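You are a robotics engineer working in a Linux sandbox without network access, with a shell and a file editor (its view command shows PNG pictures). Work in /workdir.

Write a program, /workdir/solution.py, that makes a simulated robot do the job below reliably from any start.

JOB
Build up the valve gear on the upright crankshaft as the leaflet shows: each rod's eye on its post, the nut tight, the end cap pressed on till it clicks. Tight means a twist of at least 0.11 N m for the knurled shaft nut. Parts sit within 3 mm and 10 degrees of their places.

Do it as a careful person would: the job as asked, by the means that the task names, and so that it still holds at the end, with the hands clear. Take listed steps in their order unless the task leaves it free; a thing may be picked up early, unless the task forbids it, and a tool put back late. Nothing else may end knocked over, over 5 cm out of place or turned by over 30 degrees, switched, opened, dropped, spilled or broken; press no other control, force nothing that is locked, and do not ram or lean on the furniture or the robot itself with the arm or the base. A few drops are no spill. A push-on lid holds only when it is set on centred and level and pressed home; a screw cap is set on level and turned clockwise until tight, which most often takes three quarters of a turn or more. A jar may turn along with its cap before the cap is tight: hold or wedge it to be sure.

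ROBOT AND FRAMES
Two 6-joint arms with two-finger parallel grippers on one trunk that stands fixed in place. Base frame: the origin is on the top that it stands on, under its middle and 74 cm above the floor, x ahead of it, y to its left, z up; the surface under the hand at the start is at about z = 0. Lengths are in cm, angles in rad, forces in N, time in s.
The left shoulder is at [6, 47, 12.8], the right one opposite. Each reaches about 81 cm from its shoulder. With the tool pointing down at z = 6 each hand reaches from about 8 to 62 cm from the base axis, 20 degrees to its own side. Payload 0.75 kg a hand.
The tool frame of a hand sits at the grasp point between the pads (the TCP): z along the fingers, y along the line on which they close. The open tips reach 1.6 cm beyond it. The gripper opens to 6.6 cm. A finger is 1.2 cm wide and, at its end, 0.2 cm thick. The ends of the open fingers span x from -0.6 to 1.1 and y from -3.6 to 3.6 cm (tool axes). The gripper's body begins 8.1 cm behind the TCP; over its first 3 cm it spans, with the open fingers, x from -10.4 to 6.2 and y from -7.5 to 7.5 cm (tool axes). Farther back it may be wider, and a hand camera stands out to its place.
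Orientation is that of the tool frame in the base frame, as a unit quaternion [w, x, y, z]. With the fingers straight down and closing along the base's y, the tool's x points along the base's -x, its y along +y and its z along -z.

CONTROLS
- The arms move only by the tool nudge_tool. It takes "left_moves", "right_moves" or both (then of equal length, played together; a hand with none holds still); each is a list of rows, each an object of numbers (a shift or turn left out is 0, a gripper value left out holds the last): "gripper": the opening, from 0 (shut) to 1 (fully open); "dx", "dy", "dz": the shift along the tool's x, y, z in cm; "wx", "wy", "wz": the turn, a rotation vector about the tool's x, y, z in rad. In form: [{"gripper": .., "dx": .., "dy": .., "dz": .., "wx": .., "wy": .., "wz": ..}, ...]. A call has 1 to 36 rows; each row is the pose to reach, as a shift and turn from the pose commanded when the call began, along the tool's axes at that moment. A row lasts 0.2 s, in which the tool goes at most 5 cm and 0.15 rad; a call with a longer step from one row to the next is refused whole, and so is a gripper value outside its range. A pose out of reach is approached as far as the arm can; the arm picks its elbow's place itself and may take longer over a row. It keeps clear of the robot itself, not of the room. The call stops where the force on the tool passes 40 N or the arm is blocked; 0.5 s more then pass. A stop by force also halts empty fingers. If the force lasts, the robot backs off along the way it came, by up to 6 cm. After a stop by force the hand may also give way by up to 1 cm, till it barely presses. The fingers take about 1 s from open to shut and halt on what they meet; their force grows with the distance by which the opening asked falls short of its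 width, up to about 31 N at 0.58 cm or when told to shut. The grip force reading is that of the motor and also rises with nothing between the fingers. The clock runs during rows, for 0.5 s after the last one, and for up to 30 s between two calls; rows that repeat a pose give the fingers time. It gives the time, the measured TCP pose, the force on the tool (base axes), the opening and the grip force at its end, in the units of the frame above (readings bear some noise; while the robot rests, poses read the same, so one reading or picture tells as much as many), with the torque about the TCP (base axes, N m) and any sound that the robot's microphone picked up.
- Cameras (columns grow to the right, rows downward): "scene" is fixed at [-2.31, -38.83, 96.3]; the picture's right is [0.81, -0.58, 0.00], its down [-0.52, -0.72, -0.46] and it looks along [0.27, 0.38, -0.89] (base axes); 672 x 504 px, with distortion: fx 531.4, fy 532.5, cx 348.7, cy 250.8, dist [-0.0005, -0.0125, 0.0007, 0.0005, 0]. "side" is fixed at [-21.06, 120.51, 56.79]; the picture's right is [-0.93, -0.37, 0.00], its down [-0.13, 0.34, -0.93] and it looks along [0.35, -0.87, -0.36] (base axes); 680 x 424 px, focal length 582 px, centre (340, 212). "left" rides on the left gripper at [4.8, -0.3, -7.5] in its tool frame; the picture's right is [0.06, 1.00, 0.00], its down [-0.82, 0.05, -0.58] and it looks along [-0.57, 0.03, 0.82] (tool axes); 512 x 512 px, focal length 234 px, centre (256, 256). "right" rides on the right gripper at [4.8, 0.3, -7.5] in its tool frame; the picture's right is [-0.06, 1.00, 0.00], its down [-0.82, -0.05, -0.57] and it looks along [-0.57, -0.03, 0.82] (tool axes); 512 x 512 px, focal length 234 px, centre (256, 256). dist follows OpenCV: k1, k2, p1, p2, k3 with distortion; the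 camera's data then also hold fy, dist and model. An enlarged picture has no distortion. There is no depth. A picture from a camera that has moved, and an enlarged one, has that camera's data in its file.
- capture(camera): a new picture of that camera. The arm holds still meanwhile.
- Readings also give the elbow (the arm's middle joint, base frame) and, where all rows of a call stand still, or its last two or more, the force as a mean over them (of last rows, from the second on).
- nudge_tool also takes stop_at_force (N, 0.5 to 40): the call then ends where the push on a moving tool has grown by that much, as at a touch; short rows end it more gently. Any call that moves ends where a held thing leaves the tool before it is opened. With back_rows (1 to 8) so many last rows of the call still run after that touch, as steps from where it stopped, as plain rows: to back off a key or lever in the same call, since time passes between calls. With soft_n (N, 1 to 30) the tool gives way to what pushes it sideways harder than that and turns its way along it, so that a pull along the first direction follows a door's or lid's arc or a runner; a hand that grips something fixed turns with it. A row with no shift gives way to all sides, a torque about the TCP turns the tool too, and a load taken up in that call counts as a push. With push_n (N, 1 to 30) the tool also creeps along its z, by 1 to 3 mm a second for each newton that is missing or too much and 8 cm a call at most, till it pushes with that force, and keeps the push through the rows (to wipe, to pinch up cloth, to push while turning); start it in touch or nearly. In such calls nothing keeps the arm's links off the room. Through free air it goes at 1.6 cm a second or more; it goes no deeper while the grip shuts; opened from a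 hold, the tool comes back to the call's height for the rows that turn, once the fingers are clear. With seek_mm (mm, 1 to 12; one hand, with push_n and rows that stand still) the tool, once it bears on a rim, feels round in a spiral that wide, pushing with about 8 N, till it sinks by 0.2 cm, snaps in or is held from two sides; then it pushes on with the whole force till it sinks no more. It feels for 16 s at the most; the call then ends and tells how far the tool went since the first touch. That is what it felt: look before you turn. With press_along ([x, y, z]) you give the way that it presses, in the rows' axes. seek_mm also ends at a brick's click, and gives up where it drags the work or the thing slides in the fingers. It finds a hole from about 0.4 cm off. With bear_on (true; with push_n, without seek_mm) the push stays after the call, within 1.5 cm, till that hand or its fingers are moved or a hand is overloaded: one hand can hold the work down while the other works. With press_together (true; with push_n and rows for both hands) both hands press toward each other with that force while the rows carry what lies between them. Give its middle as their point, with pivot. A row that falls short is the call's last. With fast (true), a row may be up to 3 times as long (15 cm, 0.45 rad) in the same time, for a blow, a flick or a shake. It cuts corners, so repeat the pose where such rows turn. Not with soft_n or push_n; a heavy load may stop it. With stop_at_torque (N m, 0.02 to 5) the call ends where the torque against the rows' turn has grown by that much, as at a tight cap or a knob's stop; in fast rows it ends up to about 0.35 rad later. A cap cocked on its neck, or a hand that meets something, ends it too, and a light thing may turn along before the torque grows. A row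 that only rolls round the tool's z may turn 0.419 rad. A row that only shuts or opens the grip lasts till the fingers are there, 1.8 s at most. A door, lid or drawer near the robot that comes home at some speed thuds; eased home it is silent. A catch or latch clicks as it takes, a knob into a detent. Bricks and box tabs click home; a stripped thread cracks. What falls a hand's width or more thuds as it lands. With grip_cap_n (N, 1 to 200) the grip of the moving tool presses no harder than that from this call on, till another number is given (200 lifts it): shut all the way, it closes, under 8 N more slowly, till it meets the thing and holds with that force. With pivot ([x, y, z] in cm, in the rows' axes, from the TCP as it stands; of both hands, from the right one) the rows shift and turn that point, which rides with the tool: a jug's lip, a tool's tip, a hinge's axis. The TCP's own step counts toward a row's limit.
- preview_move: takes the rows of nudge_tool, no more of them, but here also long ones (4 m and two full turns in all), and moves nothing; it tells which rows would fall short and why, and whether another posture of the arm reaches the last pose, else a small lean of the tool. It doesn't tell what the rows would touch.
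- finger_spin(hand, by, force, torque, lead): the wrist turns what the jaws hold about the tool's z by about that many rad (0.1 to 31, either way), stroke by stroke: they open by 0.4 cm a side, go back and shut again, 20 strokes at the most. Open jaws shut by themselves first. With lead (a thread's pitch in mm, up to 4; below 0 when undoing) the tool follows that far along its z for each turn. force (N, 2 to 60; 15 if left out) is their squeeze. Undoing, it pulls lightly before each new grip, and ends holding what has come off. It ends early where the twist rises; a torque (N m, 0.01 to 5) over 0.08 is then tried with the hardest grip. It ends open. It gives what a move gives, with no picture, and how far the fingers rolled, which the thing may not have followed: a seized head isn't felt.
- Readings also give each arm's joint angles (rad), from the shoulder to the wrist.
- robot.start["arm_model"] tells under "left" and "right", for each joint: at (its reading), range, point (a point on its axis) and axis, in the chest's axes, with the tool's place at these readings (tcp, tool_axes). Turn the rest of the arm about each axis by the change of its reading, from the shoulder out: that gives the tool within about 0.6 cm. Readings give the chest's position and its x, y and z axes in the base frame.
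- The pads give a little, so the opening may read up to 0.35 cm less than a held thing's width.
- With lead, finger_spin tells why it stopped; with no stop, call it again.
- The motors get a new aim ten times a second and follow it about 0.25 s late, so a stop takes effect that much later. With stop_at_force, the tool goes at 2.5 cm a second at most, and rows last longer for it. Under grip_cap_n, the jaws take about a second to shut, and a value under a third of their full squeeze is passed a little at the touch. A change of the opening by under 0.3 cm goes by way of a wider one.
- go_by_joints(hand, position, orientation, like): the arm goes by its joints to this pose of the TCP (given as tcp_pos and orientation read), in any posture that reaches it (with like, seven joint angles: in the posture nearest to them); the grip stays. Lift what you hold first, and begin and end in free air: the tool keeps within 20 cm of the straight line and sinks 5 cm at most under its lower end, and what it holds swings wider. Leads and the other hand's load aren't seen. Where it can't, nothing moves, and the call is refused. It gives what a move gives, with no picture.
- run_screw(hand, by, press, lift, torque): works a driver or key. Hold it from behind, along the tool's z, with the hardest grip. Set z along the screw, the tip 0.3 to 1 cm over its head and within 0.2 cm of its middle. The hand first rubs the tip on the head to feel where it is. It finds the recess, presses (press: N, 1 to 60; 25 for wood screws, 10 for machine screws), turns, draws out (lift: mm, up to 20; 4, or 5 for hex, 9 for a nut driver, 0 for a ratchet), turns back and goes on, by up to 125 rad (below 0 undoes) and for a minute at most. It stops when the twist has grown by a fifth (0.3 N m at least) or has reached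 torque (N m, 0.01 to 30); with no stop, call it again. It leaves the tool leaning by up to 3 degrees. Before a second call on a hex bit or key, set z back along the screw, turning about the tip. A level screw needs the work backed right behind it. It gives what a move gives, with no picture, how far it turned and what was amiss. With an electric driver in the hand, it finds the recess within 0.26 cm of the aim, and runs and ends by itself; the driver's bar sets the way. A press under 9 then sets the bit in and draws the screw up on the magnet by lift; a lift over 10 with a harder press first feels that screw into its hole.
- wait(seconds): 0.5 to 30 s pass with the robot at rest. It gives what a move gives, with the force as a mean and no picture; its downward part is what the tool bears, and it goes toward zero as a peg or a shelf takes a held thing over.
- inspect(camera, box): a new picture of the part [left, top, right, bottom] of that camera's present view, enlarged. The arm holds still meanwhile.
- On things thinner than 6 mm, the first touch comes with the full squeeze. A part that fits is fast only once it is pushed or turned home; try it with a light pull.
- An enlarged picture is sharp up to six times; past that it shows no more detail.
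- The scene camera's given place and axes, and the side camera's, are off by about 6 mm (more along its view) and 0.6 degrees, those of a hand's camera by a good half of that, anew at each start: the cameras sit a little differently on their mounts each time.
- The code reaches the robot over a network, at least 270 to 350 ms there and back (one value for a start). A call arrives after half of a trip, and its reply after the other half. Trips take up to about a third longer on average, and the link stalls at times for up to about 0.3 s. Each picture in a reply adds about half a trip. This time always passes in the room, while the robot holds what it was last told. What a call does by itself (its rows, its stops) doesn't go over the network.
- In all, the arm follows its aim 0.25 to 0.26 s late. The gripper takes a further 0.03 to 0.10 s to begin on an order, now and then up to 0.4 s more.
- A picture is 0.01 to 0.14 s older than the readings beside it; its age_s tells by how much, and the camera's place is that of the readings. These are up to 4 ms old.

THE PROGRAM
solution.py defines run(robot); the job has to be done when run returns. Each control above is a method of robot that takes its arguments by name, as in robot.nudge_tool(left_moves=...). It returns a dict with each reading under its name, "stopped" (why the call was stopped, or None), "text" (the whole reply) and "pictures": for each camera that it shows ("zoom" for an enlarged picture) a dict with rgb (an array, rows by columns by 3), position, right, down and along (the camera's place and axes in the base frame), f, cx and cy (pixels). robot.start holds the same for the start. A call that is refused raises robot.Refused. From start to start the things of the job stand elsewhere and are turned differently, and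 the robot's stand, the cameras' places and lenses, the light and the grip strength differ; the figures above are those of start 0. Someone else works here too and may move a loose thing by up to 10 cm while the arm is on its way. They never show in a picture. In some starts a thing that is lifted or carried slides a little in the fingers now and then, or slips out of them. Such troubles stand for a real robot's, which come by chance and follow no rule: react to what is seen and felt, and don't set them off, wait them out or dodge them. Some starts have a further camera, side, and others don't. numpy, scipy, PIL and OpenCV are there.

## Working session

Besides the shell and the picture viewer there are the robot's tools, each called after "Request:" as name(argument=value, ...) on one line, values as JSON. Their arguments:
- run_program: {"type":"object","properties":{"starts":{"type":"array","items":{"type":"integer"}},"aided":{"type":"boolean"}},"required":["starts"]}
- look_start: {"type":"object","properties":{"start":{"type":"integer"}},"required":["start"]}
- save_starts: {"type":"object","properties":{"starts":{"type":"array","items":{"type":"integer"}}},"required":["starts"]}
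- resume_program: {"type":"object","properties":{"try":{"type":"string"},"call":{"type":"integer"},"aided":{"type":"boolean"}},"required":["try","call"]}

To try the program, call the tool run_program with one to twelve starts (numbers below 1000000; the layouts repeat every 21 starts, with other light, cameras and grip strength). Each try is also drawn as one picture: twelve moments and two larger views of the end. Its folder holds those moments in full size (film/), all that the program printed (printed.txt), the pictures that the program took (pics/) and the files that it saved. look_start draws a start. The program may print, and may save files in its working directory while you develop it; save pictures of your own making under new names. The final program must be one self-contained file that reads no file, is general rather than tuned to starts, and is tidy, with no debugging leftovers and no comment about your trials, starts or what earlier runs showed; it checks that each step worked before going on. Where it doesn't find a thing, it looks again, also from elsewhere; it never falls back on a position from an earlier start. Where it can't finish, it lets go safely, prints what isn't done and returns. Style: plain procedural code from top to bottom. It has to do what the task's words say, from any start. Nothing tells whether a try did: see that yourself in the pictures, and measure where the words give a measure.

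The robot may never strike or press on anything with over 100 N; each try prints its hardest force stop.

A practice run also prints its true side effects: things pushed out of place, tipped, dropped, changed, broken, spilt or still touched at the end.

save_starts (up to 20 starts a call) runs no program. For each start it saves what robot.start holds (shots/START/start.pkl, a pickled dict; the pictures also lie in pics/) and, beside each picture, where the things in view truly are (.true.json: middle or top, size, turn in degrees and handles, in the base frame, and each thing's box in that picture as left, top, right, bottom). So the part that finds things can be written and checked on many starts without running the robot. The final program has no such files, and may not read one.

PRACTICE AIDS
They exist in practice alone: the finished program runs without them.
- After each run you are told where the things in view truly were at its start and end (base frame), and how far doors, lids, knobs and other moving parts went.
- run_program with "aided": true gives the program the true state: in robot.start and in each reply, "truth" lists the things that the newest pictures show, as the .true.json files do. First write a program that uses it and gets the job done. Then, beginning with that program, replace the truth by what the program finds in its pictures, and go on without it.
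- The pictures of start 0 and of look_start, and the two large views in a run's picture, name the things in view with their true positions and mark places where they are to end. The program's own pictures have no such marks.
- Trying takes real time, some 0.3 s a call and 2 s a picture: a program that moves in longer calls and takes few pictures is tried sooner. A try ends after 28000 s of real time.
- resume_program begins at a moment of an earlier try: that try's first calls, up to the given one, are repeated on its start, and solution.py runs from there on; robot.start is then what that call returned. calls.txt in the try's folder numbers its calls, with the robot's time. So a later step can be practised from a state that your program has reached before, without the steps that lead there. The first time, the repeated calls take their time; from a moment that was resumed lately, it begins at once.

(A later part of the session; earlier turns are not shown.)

```bash
cd /workdir; ls -la . dev dev/src; wc -l dev/src/*.py; cat dev/src/a_*.py dev/src/b_*.py
```

```text
.:
total 32
drwxr-xr-x  7 agent agent 4096 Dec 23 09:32 .
drwxr-xr-x 22 root  root  4096 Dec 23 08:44 ..
drwxr-xr-x  4 agent agent 4096 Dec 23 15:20 dev
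drwxr-xr-x  2 agent agent 4096 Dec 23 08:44 pics
drwxr-xr-x 30 agent agent 4096 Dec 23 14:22 runs
drwxr-xr-x 26 agent agent 4096 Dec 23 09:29 shots
-rw-r--r--  1 agent agent 2549 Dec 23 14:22 solution.py
drwxr-xr-x  3 agent agent 4096 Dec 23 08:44 start0

dev:
total 172
drwxr-xr-x 4 agent agent  4096 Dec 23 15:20 .
drwxr-xr-x 7 agent agent  4096 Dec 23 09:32 ..
drwxr-xr-x 2 agent agent  4096 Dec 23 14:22 __pycache__
-rw-r--r-- 1 agent agent  3030 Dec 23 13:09 aided.py
-rw-r--r-- 1 agent agent  2784 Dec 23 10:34 ba.py
-rw-r--r-- 1 agent agent   218 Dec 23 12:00 build.py
-rw-r--r-- 1 agent agent 70544 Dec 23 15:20 core.py
-rw-r--r-- 1 agent agent  2383 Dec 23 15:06 det0.py
-rw-r--r-- 1 agent agent  1064 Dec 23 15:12 det0_eval.py
-rw-r--r-- 1 agent agent  1353 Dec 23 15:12 det1.py
-rw-r--r-- 1 agent agent  2500 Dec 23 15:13 det2.py
-rw-r--r-- 1 agent agent   997 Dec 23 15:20 det3.py
-rw-r--r-- 1 agent agent  2351 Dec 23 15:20 dev_tools.py
-rw-r--r-- 1 agent agent  3052 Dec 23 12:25 dv.py
-rw-r--r-- 1 agent agent   369 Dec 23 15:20 ed.py
-rw-r--r-- 1 agent agent  2341 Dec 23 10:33 harness.py
-rw-r--r-- 1 agent agent  1109 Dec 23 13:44 lags.py
-rw-r--r-- 1 agent agent  3524 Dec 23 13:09 leaflets.pkl
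-rw-r--r-- 1 agent agent  3869 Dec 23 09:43 lib0.py
-rw-r--r-- 1 agent agent  1096 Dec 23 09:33 mont.py
-rw-r--r-- 1 agent agent  3761 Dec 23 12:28 parts_ba.py
-rw-r--r-- 1 agent agent  1375 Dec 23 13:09 plan_test.py
drwxr-xr-x 2 agent agent  4096 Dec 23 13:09 src
-rw-r--r-- 1 agent agent  1648 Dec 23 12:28 stand_ba.py
-rw-r--r-- 1 agent agent  6785 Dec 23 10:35 vis.py

dev/src:
total 100
drwxr-xr-x 2 agent agent  4096 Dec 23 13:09 .
drwxr-xr-x 4 agent agent  4096 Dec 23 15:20 ..
-rw-r--r-- 1 agent agent  1507 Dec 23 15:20 a_geometry.py
-rw-r--r-- 1 agent agent  9278 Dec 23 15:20 b_arm.py
-rw-r--r-- 1 agent agent 10297 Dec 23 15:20 c_edges.py
-rw-r--r-- 1 agent agent  8248 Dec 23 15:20 d_models.py
-rw-r--r-- 1 agent agent  5691 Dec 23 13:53 e_travel.py
-rw-r--r-- 1 agent agent 10070 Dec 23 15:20 f_calibrate.py
-rw-r--r-- 1 agent agent  9713 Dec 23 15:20 g_survey.py
-rw-r--r-- 1 agent agent 11027 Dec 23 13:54 h_handle.py
-rw-r--r-- 1 agent agent  4713 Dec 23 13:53 j_assemble.py
   77 dev/src/a_geometry.py
  218 dev/src/b_arm.py
  215 dev/src/c_edges.py
  152 dev/src/d_models.py
  126 dev/src/e_travel.py
  186 dev/src/f_calibrate.py
  181 dev/src/g_survey.py
  231 dev/src/h_handle.py
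  104 dev/src/j_assemble.py
 1490 total
import numpy as np
import cv2
from numpy.linalg import inv, norm
from scipy import fft, ndimage
from scipy.spatial import cKDTree
from scipy.spatial.transform import Rotation

HANDS = ("left", "right")
UP = np.array([0.0, 0.0, 1.0])
state = {}


class Trouble(Exception):
    """A step that could not be done."""


# ---------------------------------------------------------------- geometry

def turn(vector):
    return cv2.Rodrigues(np.array(vector, float))[0]


def angles(R):
    return Rotation.from_matrix(R).as_rotvec()


def pose(place=(0, 0, 0), R=np.eye(3)):
    T = np.eye(4)
    T[:3, :3], T[:3, 3] = R, place
    return T


def about_z(a):
    c, s = np.cos(a), np.sin(a)
    return np.array([[c, -s, 0], [s, c, 0], [0, 0, 1]])


def about_y(a):
    c, s = np.cos(a), np.sin(a)
    return np.array([[c, 0, s], [0, 1, 0], [-s, 0, c]])


def upright(x, y, z, yaw=0.0):
    return pose((x, y, z), about_z(yaw))


def to_vector(T):
    return np.r_[T[:3, 3], angles(T[:3, :3])]


def to_pose(vector):
    return pose(vector[:3], turn(vector[3:]))


def apply(T, points):
    return np.asarray(points, float) @ T[:3, :3].T + T[:3, 3]


def shifted(T, shift):
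    return pose(shift) @ T


def heading(T):
    return np.arctan2(T[1, 0], T[0, 0])


def tilt(T):
    return np.arccos(np.clip(T[2, 2], -1, 1))


def wrap(a):
    return (a + np.pi) % (2 * np.pi) - np.pi


def between(A, B, t):
    return pose(A[:3, 3] + t * (B[:3, 3] - A[:3, 3]), A[:3, :3] @ turn(t * angles(A[:3, :3].T @ B[:3, :3])))


# ---------------------------------------------------------------- the arms

SIDE = {"left": 1, "right": -1}
SHOULDER = {hand: np.array([6.0, 47.0 * SIDE[hand], 12.8]) for hand in HANDS}
UPPER_ARM, ELBOW_SET, FOREARM, WRIST_TO_TCP = np.hypot(30, 6), np.arctan2(6, 30), 30.0, 19.97
JOINT_LOW = np.array([-2.9, -1.7, 0.45, -1.5, 0.2, -2.93])
JOINT_HIGH = np.array([2.9, 1.1, 2.98, 1.5, 2.08, 2.93])
FRICTION = np.array([1.7, 11, 7.7, 4, 4.7, 4]) / 1000
SAG = np.array([0, 14.4, 7.9, 0, 0, 0]) / 1000
MOUNT = {"left": to_pose([4.78, -0.294, -7.37, -0.4899, -0.4606, 1.4596]),
         "right": to_pose([4.80, 0.297, -7.37, -0.4682, -0.4977, 1.5748])}
TIP = 1.6
PINCH = np.array([0.3, 0, 1.55])
FULL_OPENING = 6.6


def links(hand, q):
    """Tool pose, elbow and wrist at the joint angles q."""
    s = SIDE[hand]
    R = about_z(-s * q[0]) @ about_y(q[1])
    elbow = SHOULDER[hand] + R @ [6, 0, 30]
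    R = R @ about_y(q[2])
    wrist = elbow + R[:, 2] * FOREARM
    R = R @ about_z(-s * q[3]) @ about_y(q[4]) @ about_z(-s * q[5])
    return pose(wrist + R[:, 2] * WRIST_TO_TCP, R), elbow, wrist


def joints(hand, T):
    """Joint angles for a tool pose, with the elbow up; the arm is straight where it falls short."""
    s = SIDE[hand]
    w = T[:3, 3] - T[:3, 2] * WRIST_TO_TCP - SHOULDER[hand]
    waist = np.arctan2(w[1], w[0])
    bend = np.arccos(np.clip((w @ w - UPPER_ARM ** 2 - FOREARM ** 2) / (2 * UPPER_ARM * FOREARM), -1, 1))
    lift = np.arctan2(norm(w[:2]), w[2]) - np.arctan2(FOREARM * np.sin(bend), UPPER_ARM + FOREARM * np.cos(bend))
    M = (about_z(waist) @ about_y(lift + bend)).T @ T[:3, :3]
    return np.array([-s * waist, lift - ELBOW_SET, bend + ELBOW_SET, -s * np.arctan2(M[1, 2], M[0, 2]),
                     np.arccos(np.clip(M[2, 2], -1, 1)), -s * np.arctan2(M[2, 1], -M[2, 0])])


def solve(hand, T):
    """The joint readings at which the tool truly has the pose T, or None if it is out of reach."""
    true = joints(hand, T)
    q = true - state[hand]["errors"][:6]
    if true[2] < ELBOW_SET + 0.1 or (q < JOINT_LOW).any() or (q > JOINT_HIGH).any():
        return None
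    return q


def tool_pose(hand, q=None):
    return links(hand, (state[hand]["q"] if q is None else q) + state[hand]["errors"][:6])[0]


def camera_mount(hand):
    return to_pose(state[hand]["errors"][6:]) @ MOUNT[hand]


def camera_pose(hand, q=None):
    return tool_pose(hand, q) @ camera_mount(hand)


def outward(hand, point):
    way = np.r_[np.asarray(point, float)[:2] - SHOULDER[hand][:2], 0]
    return way / norm(way)


def hand_down(hand, place, yaw, lean=0.0):
    """Fingers down, the camera's side toward yaw, the tips swung away from the shoulder by lean."""
    swing = turn(lean * np.cross(outward(hand, place), UP))
    return pose(place, swing @ about_z(yaw) @ np.diag([1.0, -1, -1]))


def take_readings(reply):
    state["reply"] = reply
    for hand in HANDS:
        w, x, y, z = reply[hand + "_orientation"]
        T = pose(reply[hand + "_tcp_pos"], Rotation.from_quat([x, y, z, w]).as_matrix())
        state[hand].update(read=T, q=joints(hand, T), width=reply[hand + "_grip_width"])


def begin(robot):
    state.clear()
    state.update(robot=robot, built=0, sightings=[], clutter=np.zeros((0, 2)), loose=[], shunned=[], lost=None)
    for hand in HANDS:
        state[hand] = {"errors": np.zeros(12), "sag": SAG.copy(), "holds": None, "bias": np.zeros(3),
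                       "lens": {key: robot.start["pictures"][hand][key] for key in ("f", "cx", "cy")}}
    take_readings(robot.start)
    for hand in HANDS:
        state[hand].update(aim=state[hand]["q"], first=state[hand]["q"])


def relaxed(hand):
    """The aim at which no joint leans against its friction."""
    return state[hand]["q"] - state[hand]["sag"]


def check_stop(hand):
    if state["reply"]["stopped"]:
        state[hand]["aim"] = relaxed(hand)
        raise Trouble("the %s arm was stopped: %s" % (hand, state["reply"]["stopped"]))


def command(hand, aims, opening=None, **options):
    """Plays joint aims as rows."""
    arm = state[hand]
    while aims:
        batch, aims = aims[:36], aims[36:]
        origin = inv(links(hand, arm["aim"])[0])
        rows = [dict(zip(("dx", "dy", "dz", "wx", "wy", "wz"), to_vector(origin @ links(hand, q)[0]).tolist()))
                for q in batch]
        if opening is not None:
            rows[0]["gripper"] = float(np.clip(opening / FULL_OPENING, 0, 1))
        reply = state["robot"].nudge_tool(**{hand + "_moves": rows}, **options)
        take_readings(reply)
        arm["aim"] = batch[-1]
        check_stop(hand)


def subdivide(hand, path, speed):
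    """Cuts a joint path into steps that one row each can make."""
    out = []
    for a, b in zip(path, path[1:]):
        marks = [links(hand, a + (b - a) * t)[0] for t in np.linspace(0, 1, 9)]
        steps = np.array([to_vector(inv(A) @ B) for A, B in zip(marks, marks[1:])])
        count = int(np.ceil(8 * max(norm(steps[:, :3], axis=1).max() / speed, norm(steps[:, 3:], axis=1).max() / 0.14)))
        out += [a + (b - a) * (i + 1) / max(count, 1) for i in range(max(count, 1))]
    return out


def follow(hand, path, speed=4.5, opening=None, free=True, rest=1, **options):
    """Moves through joint readings; each joint is aimed past its goal by what friction and sag will hold back."""
    arm = state[hand]
    start, last, way, aims = arm["q"], arm["q"], np.zeros(6), [arm["aim"]]
    for q in path:
        moving = abs(q - last) > 0.001
        way, last = np.where(moving, np.sign(q - last), way), np.where(moving, q, last)
        if len(aims) == 1:
            aims.append(relaxed(hand) + way * FRICTION)
        aims.append(last - arm["sag"] + way * FRICTION)
    command(hand, subdivide(hand, aims, speed) + aims[-1:] * rest, opening, **options)
    if free:
        arm["sag"] = np.clip(arm["sag"] + 0.3 * (abs(last - start) > 0.012) * (arm["q"] - last), SAG - 0.02, SAG + 0.02)


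def swing(hand, q):
    """Goes joint by joint to the readings q."""
    arm = state[hand]
    aim = np.clip(q - arm["sag"] + np.sign(q - arm["q"]) * FRICTION, JOINT_LOW - 0.03, JOINT_HIGH + 0.03)
    T = links(hand, aim)[0]
    reply = state["robot"].go_by_joints(hand=hand, position=T[:3, 3].tolist(), like=np.insert(aim, 2, 0).tolist(),
                                        orientation=np.roll(Rotation.from_matrix(T[:3, :3]).as_quat(), 1).tolist())
    take_readings(reply)
    arm["aim"] = aim
    check_stop(hand)


def straight(hand, start, goal, step=2.0):
    """Joint readings along the straight way between two tool poses, or None if a part of it is out of reach."""
    change = to_vector(inv(start) @ goal)
    count = int(np.ceil(max(norm(change[:3]) / step, norm(change[3:]) / 0.13, 1)))
    path = [solve(hand, between(start, goal, (i + 1) / count)) for i in range(count)]
    if any(q is None for q in path) or any(abs(a[5] - b[5]) > 1 for a, b in zip(path, path[1:])):
        return None
    return path


def slide(hand, goal, speed=2.0, **options):
    path = straight(hand, tool_pose(hand), goal, speed * 0.7)
    if path is None:
        raise Trouble("a place is out of reach")
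    follow(hand, path, speed, **options)


def trimmed(hand, goal, held):
    """Joint readings that bring what rides on the tool to the place and heading of goal, by shoulder and wrist alone."""
    def miss(q):
        T = tool_pose(hand, q) @ held
        return np.r_[(T - goal)[:3, 3], wrap(heading(T) - heading(goal))]

    q, free = state[hand]["q"].copy(), [1, 3, 4, 5]
    for _ in range(3):
        J = np.array([(miss(q + 1e-5 * np.eye(6)[i]) - miss(q)) / 1e-5 for i in free]).T
        q[free] -= np.linalg.solve(J, miss(q))
    return q


def home_in(hand, goal, held, across, height, yaw, tries=6):
    """Corrects, joint by joint, what is off by more than these tolerances; a joint that sticks is aimed farther."""
    more, tolerance = np.zeros(6), np.array([1, height / 42, 1, across / 21, across / 21, yaw])
    for _ in range(tries):
        now = state[hand]["q"]
        miss = trimmed(hand, goal, held) - now
        miss[abs(miss) < tolerance] = 0
        if not miss.any():
            break
        more = np.where(more * miss > 0, more, 0)
        follow(hand, [now + miss + more], 1.0, free=False)
        more += 0.004 * np.sign(miss) * (abs(state[hand]["q"] - now) < 0.5 * abs(miss))
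    print('  home',_,(trimmed(hand, goal, held)-state[hand]["q"])[[1,3,4,5]]*[42,21,21,1])


def roll(hand, by, step=0.4, **options):
    """Turns the tool about its z, clockwise from above, as far as the wrist allows; returns how far."""
    arm, sign = state[hand], -SIDE[hand]
    before = arm["q"][5]
    by = sign * (np.clip(arm["aim"][5] + sign * by, JOINT_LOW[5] + 0.05, JOINT_HIGH[5] - 0.05) - arm["aim"][5])
    rows = [{"wz": float(a)} for a in np.linspace(0, by, int(abs(by) / step) + 2)[1:]]
    take_readings(state["robot"].nudge_tool(**{hand + "_moves": rows}, **options))
    arm["aim"] = relaxed(hand) if state["reply"]["stopped"] else arm["aim"] + sign * by * np.eye(6)[5]
    return sign * (arm["q"][5] - before)


def twist(hand):
    return -state[hand]["read"][:3, 2] @ state["reply"][hand + "_torque"]


def grip(hand, opening, rows=2, **options):
    command(hand, [relaxed(hand)] * rows, opening, **options)
```

```bash
cd /workdir; cat dev/src/c_*.py dev/src/d_*.py
```

```text
# ---------------------------------------------------------------- fitting shapes to pictures
# A model is a dict. Its "solids" are upright prisms (outline, bottom, top, which edges show),
# the outline a disc or a convex polygon. Its "marks" are further rings and lines.

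def disc(x, y, r):
    return np.array([x, y, r], float)


def box(x0, x1, y0, y1):
    return np.array([[x0, y0], [x1, y0], [x1, y1], [x0, y1]], float)


def ring(x, y, r, z, step, start=0.0, end=2 * np.pi):
    n = max(10, int(r * (end - start) / step))
    a = start + (np.arange(n) + 0.5) / n * (end - start)
    c, s = np.cos(a), np.sin(a)
    return np.stack([x + r * c, y + r * s, np.full(n, z)], 1), np.stack([-s, c, np.zeros(n)], 1)


def line(a, b, step):
    a, b = np.array(a, float), np.array(b, float)
    n = max(2, int(norm(b - a) / step))
    return a + np.outer((np.arange(n) + 0.5) / n, b - a), np.tile((b - a) / norm(b - a), (n, 1))


def outline(shape, low, high, which, eye, step):
    """Points and directions on the top, bottom and side edges of a prism, seen from eye."""
    out = []
    if shape.ndim == 1:
        x, y, r = shape
        a = np.arctan2(eye[1] - y, eye[0] - x)
        half = np.arccos(min(r / max(np.hypot(eye[0] - x, eye[1] - y), 1e-6), 1))
        if "t" in which:
            out.append(ring(x, y, r, high, step))
        if half > 0.1 and "b" in which:
            out.append(ring(x, y, r, low, step, a - half, a + half))
        if half > 0.1 and "s" in which:
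            for b in (a - half, a + half):
                out.append(line([x + r * np.cos(b), y + r * np.sin(b), low],
                                [x + r * np.cos(b), y + r * np.sin(b), high], 2 * step))
        return out
    ends = np.roll(shape, -1, 0)
    front = (ends - shape)[:, 1] * (eye[0] - shape[:, 0]) > (ends - shape)[:, 0] * (eye[1] - shape[:, 1])
    for a, b, near, turning in zip(shape, ends, front, front != np.roll(front, 1)):
        if "t" in which:
            out.append(line([*a, high], [*b, high], 1.5 * step))
        if "b" in which and near:
            out.append(line([*a, low], [*b, low], 1.5 * step))
        if "s" in which and turning:
            out.append(line([*a, low], [*a, high], 2 * step))
    return out


def hidden(points, eye, solids):
    out = np.zeros(len(points), bool)
    ray = eye - points
    rise = np.where(abs(ray[:, 2]) < 1e-6, 1e-6, ray[:, 2])
    for shape, low, high, _ in solids:
        a, b = (low + 0.01 - points[:, 2]) / rise, (high - 0.01 - points[:, 2]) / rise
        enter, leave = np.maximum(np.minimum(a, b), 0), np.minimum(np.maximum(a, b), 1)
        if shape.ndim == 1:
            e = points[:, :2] - shape[:2]
            t = np.clip(-(e * ray[:, :2]).sum(1) / ((ray[:, :2] ** 2).sum(1) + 1e-9), enter, leave)
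            out |= (enter < leave) & (norm(e + t[:, None] * ray[:, :2], axis=1) < shape[2] - 0.012)
        else:
            side = np.roll(shape, -1, 0) - shape
            normal = side[:, ::-1] * [1, -1] / norm(side, axis=1)[:, None]
            speed = ray[:, :2] @ normal.T
            t = -(points[:, :2] @ normal.T - (shape * normal).sum(1) + 0.012) / np.where(abs(speed) < 1e-9, 1e-9, speed)
            out |= (np.maximum(enter, np.where(speed < 0, t, 0).max(1))
                    < np.minimum(leave, np.where(speed >= 0, t, 1).min(1)))
    return out


def edges(model, eye, step):
    """Points and directions on the edges of a model that can be seen from eye."""
    pieces = [piece for solid in model["solids"] for piece in outline(*solid, eye, step)]
    for mark in model["marks"]:
        pieces.append(ring(*mark[:4], step, *mark[4:]) if np.ndim(mark[0]) == 0 else line(*mark, step))
    points, ways = np.vstack([p for p, _ in pieces]), np.vstack([w for _, w in pieces])
    seen = ~hidden(points, eye, model["solids"])
    return points[seen], ways[seen]


def given_pose(picture):
    u, _, v = np.linalg.svd(np.array([picture["right"], picture["down"], picture["along"]], float).T)
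    return pose(picture["position"], u @ v)


def pixels(picture, points):
    """Column and row of points given in the camera's frame."""
    flat = points[..., :2] / np.maximum(points[..., 2:], 0.1)
    return flat * [picture["f"], picture.get("fy", picture["f"])] + [picture["cx"] - 0.5, picture["cy"] - 0.5]


def inside(picture, at, margin=3):
    rows, columns = picture["rgb"].shape[:2]
    return (at > margin).all(-1) & (at[..., 0] < columns - 1 - margin) & (at[..., 1] < rows - 1 - margin)


def tones(picture, blur):
    if ("tones", blur) not in picture:
        picture["tones", blur] = cv2.GaussianBlur(picture["rgb"].astype(np.float32) + 25, (0, 0), blur)
    return picture["tones", blur]


def tones_at(picture, points, blur):
    at = pixels(picture, points).astype(np.float32)
    return cv2.remap(tones(picture, blur), at, None, cv2.INTER_LINEAR, borderMode=cv2.BORDER_REPLICATE)


def crossings(picture, model, T, reach, step, blur, covered):
    """Where, and how strongly, the picture has edges across each edge point of the model at pose T."""
    points, ways = edges(model, inv(T)[:3, 3], step)
    seen = apply(T, points)
    at = pixels(picture, seen)
    along = pixels(picture, apply(T, points + 0.01 * ways)) - at
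    length = norm(along, axis=1)
    use = inside(picture, at) & (length * seen[:, 2] / picture["f"] > 0.002) & (seen[:, 2] > 1)
    if covered is not None:
        use &= ~covered(seen)
    if not use.any():
        return None
    points, at, along = points[use], at[use], along[use] / length[use, None]
    across = along[:, ::-1] * [-1, 1]
    s = np.arange(-reach - 1, reach + 1.01, 0.5 if reach <= 5 else 1.0)
    profile = 0
    for k in (-2 * blur, 0, 2 * blur):
        grid = ((at + k * along)[:, None] + s[:, None] * across[:, None]).astype(np.float32)
        profile = profile + cv2.remap(tones(picture, blur), grid, None, cv2.INTER_CUBIC, borderMode=cv2.BORDER_REPLICATE)
    profile = profile / profile.mean(1, keepdims=True)
    slope = norm(profile[:, 2:] - profile[:, :-2], axis=2) / (s[2] - s[0]) * blur / 1.21
    a, b, c = slope[:, :-2], slope[:, 1:-1], slope[:, 2:]
    peak = (b > a) & (b >= c)
    where = s[2:-2] + (s[1] - s[0]) * 0.5 * (a - c) / np.minimum(a - 2 * b + c, -1e-9) * peak
    b = b * peak
    strength = b * b / (b * b + 0.03 ** 2) * (0.3 + b / (b.max(1, keepdims=True) + 1e-9)) / 1.3
    return points, at, across, where, strength


def nearest_edge(where, strength, now, spread):
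    weight = strength * np.exp(-0.5 * ((where - now[:, None]) / spread) ** 2)
    total = weight.sum(1)
    return (weight * where).sum(1) / (total + 1e-12), total / (total + 0.15)


def fit(pictures, model, T, reach=8, step=0.1, prior=(3, 3, 3, 0.3, 0.3, 0.3), covered=None, finest=0.8):
    """Refines the pose T of a model in a camera's frame; prior is how far it may be off, in its own axes.
    Returns the pose, the share of edges that were found and the pose's covariance."""
    back, stiffness, spread = inv(T), 1 / np.square(prior), reach / 1.5
    while True:
        coarse = 2 if spread >= 3 else 1
        found = [(p, crossings(p, model, T, int(np.ceil(max(3, 2.5 * spread))), step * coarse, 0.7 * coarse, covered))
                 for p in pictures]
        found = [(p, *c) for p, c in found if c is not None]
        if not found:
            return T, 0.0, np.diag(1 / stiffness)
        for _ in range(4):
            H, pull, weights = np.diag(stiffness), -stiffness * to_vector(back @ T), []
            for picture, points, at, across, where, strength in found:
                seen = apply(T, points)
                now = ((pixels(picture, seen) - at) * across).sum(1)
                edge, weight = nearest_edge(where, strength, now, spread)
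                a = np.c_[across, -(across * seen[:, :2]).sum(1) / seen[:, 2]] * (picture["f"] / seen[:, 2:]) @ T[:3, :3]
                J = np.c_[a, np.cross(points, a)]
                H = H + J.T @ (J * weight[:, None]) / (2 * spread) ** 2
                pull = pull + J.T @ (weight * (edge - now)) / (2 * spread) ** 2
                weights.append(weight)
            T = T @ to_pose(np.linalg.solve(H, pull))
        if spread <= finest:
            return T, np.concatenate(weights).mean(), inv(H)
        spread = max(finest, spread / 1.6)


def edge_field(view):
    """A field whose size tells how clear an edge is and whose phase is twice the direction across it."""
    view = np.log(view)
    slope = (cv2.Sobel(view, -1, 1, 0) + 1j * cv2.Sobel(view, -1, 0, 1)) / 8
    field = (slope * slope).mean(2)
    return (field / (abs(field) + 0.025 ** 2)).astype(np.complex64)


def plan_view(picture, camera, centre, size, cell, covered=None):
    """The picture's edge field as seen from above, laid on the level plane through centre."""
    ticks = (np.arange(size) - size // 2) * cell
    seen = apply(inv(camera), np.stack([*np.meshgrid(ticks, ticks), np.zeros((size, size))], -1) + centre)
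    shrink = picture["f"] * cell / norm(camera[:3, 3] - centre)
    field = edge_field(tones_at(picture, seen, round(max(0.7, 0.4 * shrink), 1))) * inside(picture, pixels(picture, seen), 2)
    if covered is not None:
        marked = abs(field) > 0.12
        field[marked] *= ~covered(seen[marked])
    return field


def smooth_spectrum(field, cells):
    rows, columns = (fft.fftfreq(n).astype(np.float32) ** 2 for n in field.shape)
    return fft.fft2(field) * np.exp(-20 * cells ** 2 * (rows[:, None] + columns))


def match_map(spectrum, model, camera, centre, place, cell):
    """For each shift of the model from place, the share of its edges that the plan view has."""
    size, eye = len(spectrum), camera[:3, 3]
    points, ways = edges(model, apply(inv(place), eye), 1.5 * cell)
    flat = []
    for p in (apply(place, points), apply(place, points + 0.01 * ways)):
        p = eye + (p - eye) * (centre[2] - eye[2]) / (p[:, 2:] - eye[2]) - centre
        flat.append((p[:, 0] + 1j * p[:, 1]) / cell)
    along = flat[1] - flat[0]
    use = abs(along) > 0.003 / cell
    stamp = np.zeros((size, size), np.complex64)
    np.add.at(stamp, (np.rint(flat[0].imag[use]).astype(int) % size, np.rint(flat[0].real[use]).astype(int) % size),
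              -(along[use] / abs(along[use])) ** 2)
    return fft.ifft2(spectrum * np.conj(fft.fft2(stamp))).real / use.sum()


# ---------------------------------------------------------------- the stand and the parts
# The stand's frame lies on the table under the shaft, x toward the back post, y toward the left post.
# A part's frame lies under its bore, with the bore's flat toward -x, like the shaft's; a rod's eye is at +x.

SHAFT_RADIUS, SHAFT_FLAT, SHAFT_FOOT, SHOULDER_TOP, STUD_RADIUS, STUD_TOP = 0.595, 0.457, 8.0, 17.1, 0.388, 19.65
POSTS = {"left": (0, 7.6, 9.4), "right": (0, -7.6, 10.6), "back": (6.2, 0, 12.9)}
PLATE_TOP, PIN_LENGTH = 1.3, 1.2
LEAFLET_LEAN = 0.49
BORE, BORE_FLAT, THROW = 0.624, 0.486, 0.4
PLATE = {"solids": [(box(-4.78, 7.75, -9.46, 9.46), 0, PLATE_TOP, "t"), (disc(0, 0, 1.95), PLATE_TOP, 2.1, "b")], "marks": []}


def flat_ring(radius, flat, z):
    half = np.arccos(flat / radius)
    width = radius * np.sin(half)
    return [(0, 0, radius, z, np.pi + half, 3 * np.pi - half), ((-flat, -width, z), (-flat, width, z))]


def bare_stand():
    half = np.arccos(SHAFT_FLAT / SHAFT_RADIUS)
    a = np.pi + np.linspace(half, 2 * np.pi - half, 30)
    solids = [PLATE["solids"][0], (disc(0, 0, 2.3), PLATE_TOP, 7.7, ""),
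              (SHAFT_RADIUS * np.c_[np.cos(a), np.sin(a)], SHAFT_FOOT, SHOULDER_TOP, "s"),
              (disc(0, 0, STUD_RADIUS), SHOULDER_TOP, STUD_TOP - 0.1, "s")]
    marks = flat_ring(SHAFT_RADIUS, SHAFT_FLAT, SHOULDER_TOP) + [(0, 0, 0.3, STUD_TOP)]
    for x, y, top in POSTS.values():
        solids += [(disc(x, y, 0.54), PLATE_TOP, top, "ts"), (disc(x, y, 0.242), top, top + PIN_LENGTH - 0.11, "s")]
        marks.append((x, y, 0.123, top + PIN_LENGTH))
    return {"solids": solids, "marks": marks}


def part(solids, marks, *, height, width, tips, radius, rings, colours, face=0.87, centre=(0, 0), keyed=False, length=0,
         lead=0.0, least=0.55):
    """width: between the fingers; tips: the fingertips' height; centre: where they grip; radius: the outline round it;
    rings: a height and the circles there by which it is spotted; face: the radius at which its colour shows;
    lead: its head start over parts that look like a piece of it; least: the share of its edges that a fit must find."""
    return {"solids": solids, "marks": marks, "height": height, "width": width, "tips": tips, "radius": radius,
            "rings": rings, "colours": colours.split(), "face": face, "centre": np.array(centre, float), "keyed": keyed,
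            "length": length, "lead": lead, "least": least}


def sheave(x, y, colours):
    return part([(disc(x, y, 1.75), 0, 0.2, "t"), (disc(x, y, 1.4), 0.2, 1.2, "tbs")], flat_ring(BORE, BORE_FLAT, 1.2),
                height=1.2, width=2.8, tips=0.45, radius=1.75, rings=(1.2, 1.4), colours=colours, centre=(x, y), keyed=True)


def rod(length, colours):
    shank = np.array([[1.7, -0.575], [length - 0.5, -0.343], [length - 0.5, 0.343], [1.7, 0.575]])
    solids = [(disc(0, 0, 1.8), 0, 0.9, "t"), (disc(length, 0, 0.64), 0, 0.9, "t"), (shank, 0.1, 0.8, "t"),
              (box(-0.77, 0.77, 1.5, 2.37), 0.1, 0.86, "t"), (box(-0.77, 0.77, -2.37, -1.5), 0.1, 0.86, "t")]
    return part(solids, [(0, 0, 1.42, 0.9), (length, 0, 0.288, 0.9)], height=0.9, width=1.05, tips=0.2, radius=length - 2.2,
                rings=(0.9, 1.8, 1.42), colours=colours, centre=(3.0, 0), keyed=True, length=length)


PARTS = {
    "bush": part([(disc(0, 0, 0.95), 0, 0.95, ""), (disc(0, 0, 1.3), 0.95, 1.16, "t"), (disc(0, 0, 1.26), 1.16, 1.2, "t")],
                 [(0, 0, 0.62, 1.2)], height=1.2, width=2.6, tips=0.5, radius=1.3, rings=(1.2, 1.28, 0.62), colours="gold glare"),
    "bright sheave": sheave(0, THROW, "grey glare"),
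    "black sheave": sheave(0, -THROW, "dark grey"),
    "brass sheave": sheave(THROW, 0, "gold glare"),
    "bronze rod": rod(7.2, "gold glare"),
    "green rod": rod(5.8, "green"),
    "collar": part([(disc(0, 0, 1.975), 0, 0.2, "t"), (disc(0, 0, 1.11), 0.2, 1.06, "tbs"), (disc(0, 0, 1.07), 1.06, 1.1, "t")],
                   [(0, 0, BORE, 1.1)], height=1.1, width=2.2, tips=0.42, radius=2.0, rings=(0.2, 1.975),
                   colours="grey dark glare", lead=0.12),
    "flywheel": part([(disc(0, 0, 2.83), 0, 1.4, "t")], flat_ring(BORE, BORE_FLAT, 1.4) + [(0, 0, 2.255, 1.4), (0, 0, 1.107, 1.4)],
                     height=1.4, width=5.7, tips=0.45, radius=2.85, rings=(1.4, 2.83, 2.255), colours="green", face=1.7,
                     keyed=True, lead=0.2),
    "coupling": part([(disc(0, 0, 1.5), 0, 1.0, "ts")],
                     flat_ring(BORE, BORE_FLAT, 1.0) + [(0, 1.225, 0.162, 1.0), (0, -1.225, 0.162, 1.0)],
                     height=1.0, width=3.0, tips=0.3, radius=1.5, rings=(1.0, 1.5, 0.62), colours="dark grey", keyed=True),
    "nut": part([(disc(0, 0, 1.122), 0, 1.2, "t")], [(0, 0, 0.43, 1.2)], height=1.2, width=2.25, tips=0.4, radius=1.15,
                rings=(1.2, 1.11, 0.43), colours="gold glare", face=0.75, least=0.4),
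    "cap": part([(disc(0, 0, 0.81), 0, 0.7, "ts"), (disc(0, 0, 0.72), 0.7, 1.15, "")], [(0, 0, 0.658, 1.3)], height=1.6,
                width=1.6, tips=0.25, radius=0.8, rings=(0.8, 0.8), colours="gold glare", face=0.45, lead=-0.05),
}
SHEAVES = ("bright sheave", "brass sheave", "black sheave")

# The leaflet's steps: each part and its pose on the stand.
STEPS = [("bush", upright(0, 0, 8.0)),
         ("bright sheave", upright(0, 0, 9.2)),
         ("bronze rod", upright(0, THROW, 9.4, np.pi / 2)),
         ("black sheave", upright(0, 0, 10.4)),
         ("bronze rod", upright(0, -THROW, 10.6, -np.pi / 2)),
         ("collar", upright(0, 0, 11.6)),
         ("brass sheave", upright(0, 0, 12.7)),
         ("green rod", upright(THROW, 0, 12.9)),
         ("collar", upright(0, 0, 13.9)),
         ("flywheel", upright(0, 0, 15.0)),
         ("coupling", upright(0, 0, 16.4)),
         ("nut", upright(0, 0, 17.45)),
         ("cap", upright(0, 0, 18.85))]


def around(centre, radius, low=0.0, high=0.0):
    points = np.c_[np.cos(np.arange(10) * np.pi / 5), np.sin(np.arange(10) * np.pi / 5), np.zeros(10)] * radius + centre
    return np.vstack([points + UP * low, points + UP * high])


def outline_points(name, T):
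    model = PARTS[name]
    if model["length"]:
        return apply(T, np.vstack([around((0, 0, 0), 2.4, 0, 0.9), around((model["length"], 0, 0), 0.7, 0, 0.9)]))
    return apply(T, around((*model["centre"], 0), model["radius"], 0, model["height"]))


def gap_to_part(name, T, points):
    """How far points on the table (x, y) lie outside a part's outline."""
    model = PARTS[name]
    x, y = apply(inv(T), np.c_[points, np.zeros(len(points))]).T[:2]
    if model["length"]:
        return np.minimum(np.hypot(x, y) - 2.5, np.hypot(x - np.clip(x, 0, model["length"]), y) - 0.7)
    return np.hypot(x - model["centre"][0], y - model["centre"][1]) - model["radius"]


def middle(name, T):
    return apply(T, (*PARTS[name]["centre"], 0))


def placed_solids(model, T):
    """A model's solids at an upright pose, with no edges of their own."""
    flat = lambda points: apply(T, np.c_[points, np.zeros(len(points))])[:, :2]
    return [(disc(*flat([shape[:2]])[0], shape[2]) if shape.ndim == 1 else flat(shape), low + T[2, 3], high + T[2, 3], "")
            for shape, low, high, _ in model["solids"]]


def built_stand():
    """The stand, with the parts that are on it hiding what lies behind them."""
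    model = bare_stand()
    for name, seat in STEPS[:state["built"]]:
        model["solids"] += placed_solids(PARTS[name], seat)
    return model


def leaflet_edges():
    """The outline of the leaflet's face and of its dark panel; its frame lies under the middle of its foot."""
    marks = []
    for frame in (box(-21, 21, 0, 29.7), box(-19.5, -8.9, 0.9, 8.0)):
        corners = [(0.3 + s * np.sin(LEAFLET_LEAN), y, 0.3 + s * np.cos(LEAFLET_LEAN)) for y, s in frame]
        marks += list(zip(corners, corners[1:] + corners[:1]))
    return {"solids": [], "marks": marks}


def finger_edges(opening):
    marks = []
    for s in (1, -1):
        front, back = np.array([0.77, s * opening / 2, 1.55]), np.array([-0.155, s * opening / 2, 1.55])
        outer = front + (0, s * 0.395, 0)
        marks += [(front, back), (back, back + (-1.476, s * 0.416, -4)), (outer, outer + (0.6, s * 1.32, -3))]
    return {"solids": [], "marks": marks}
```

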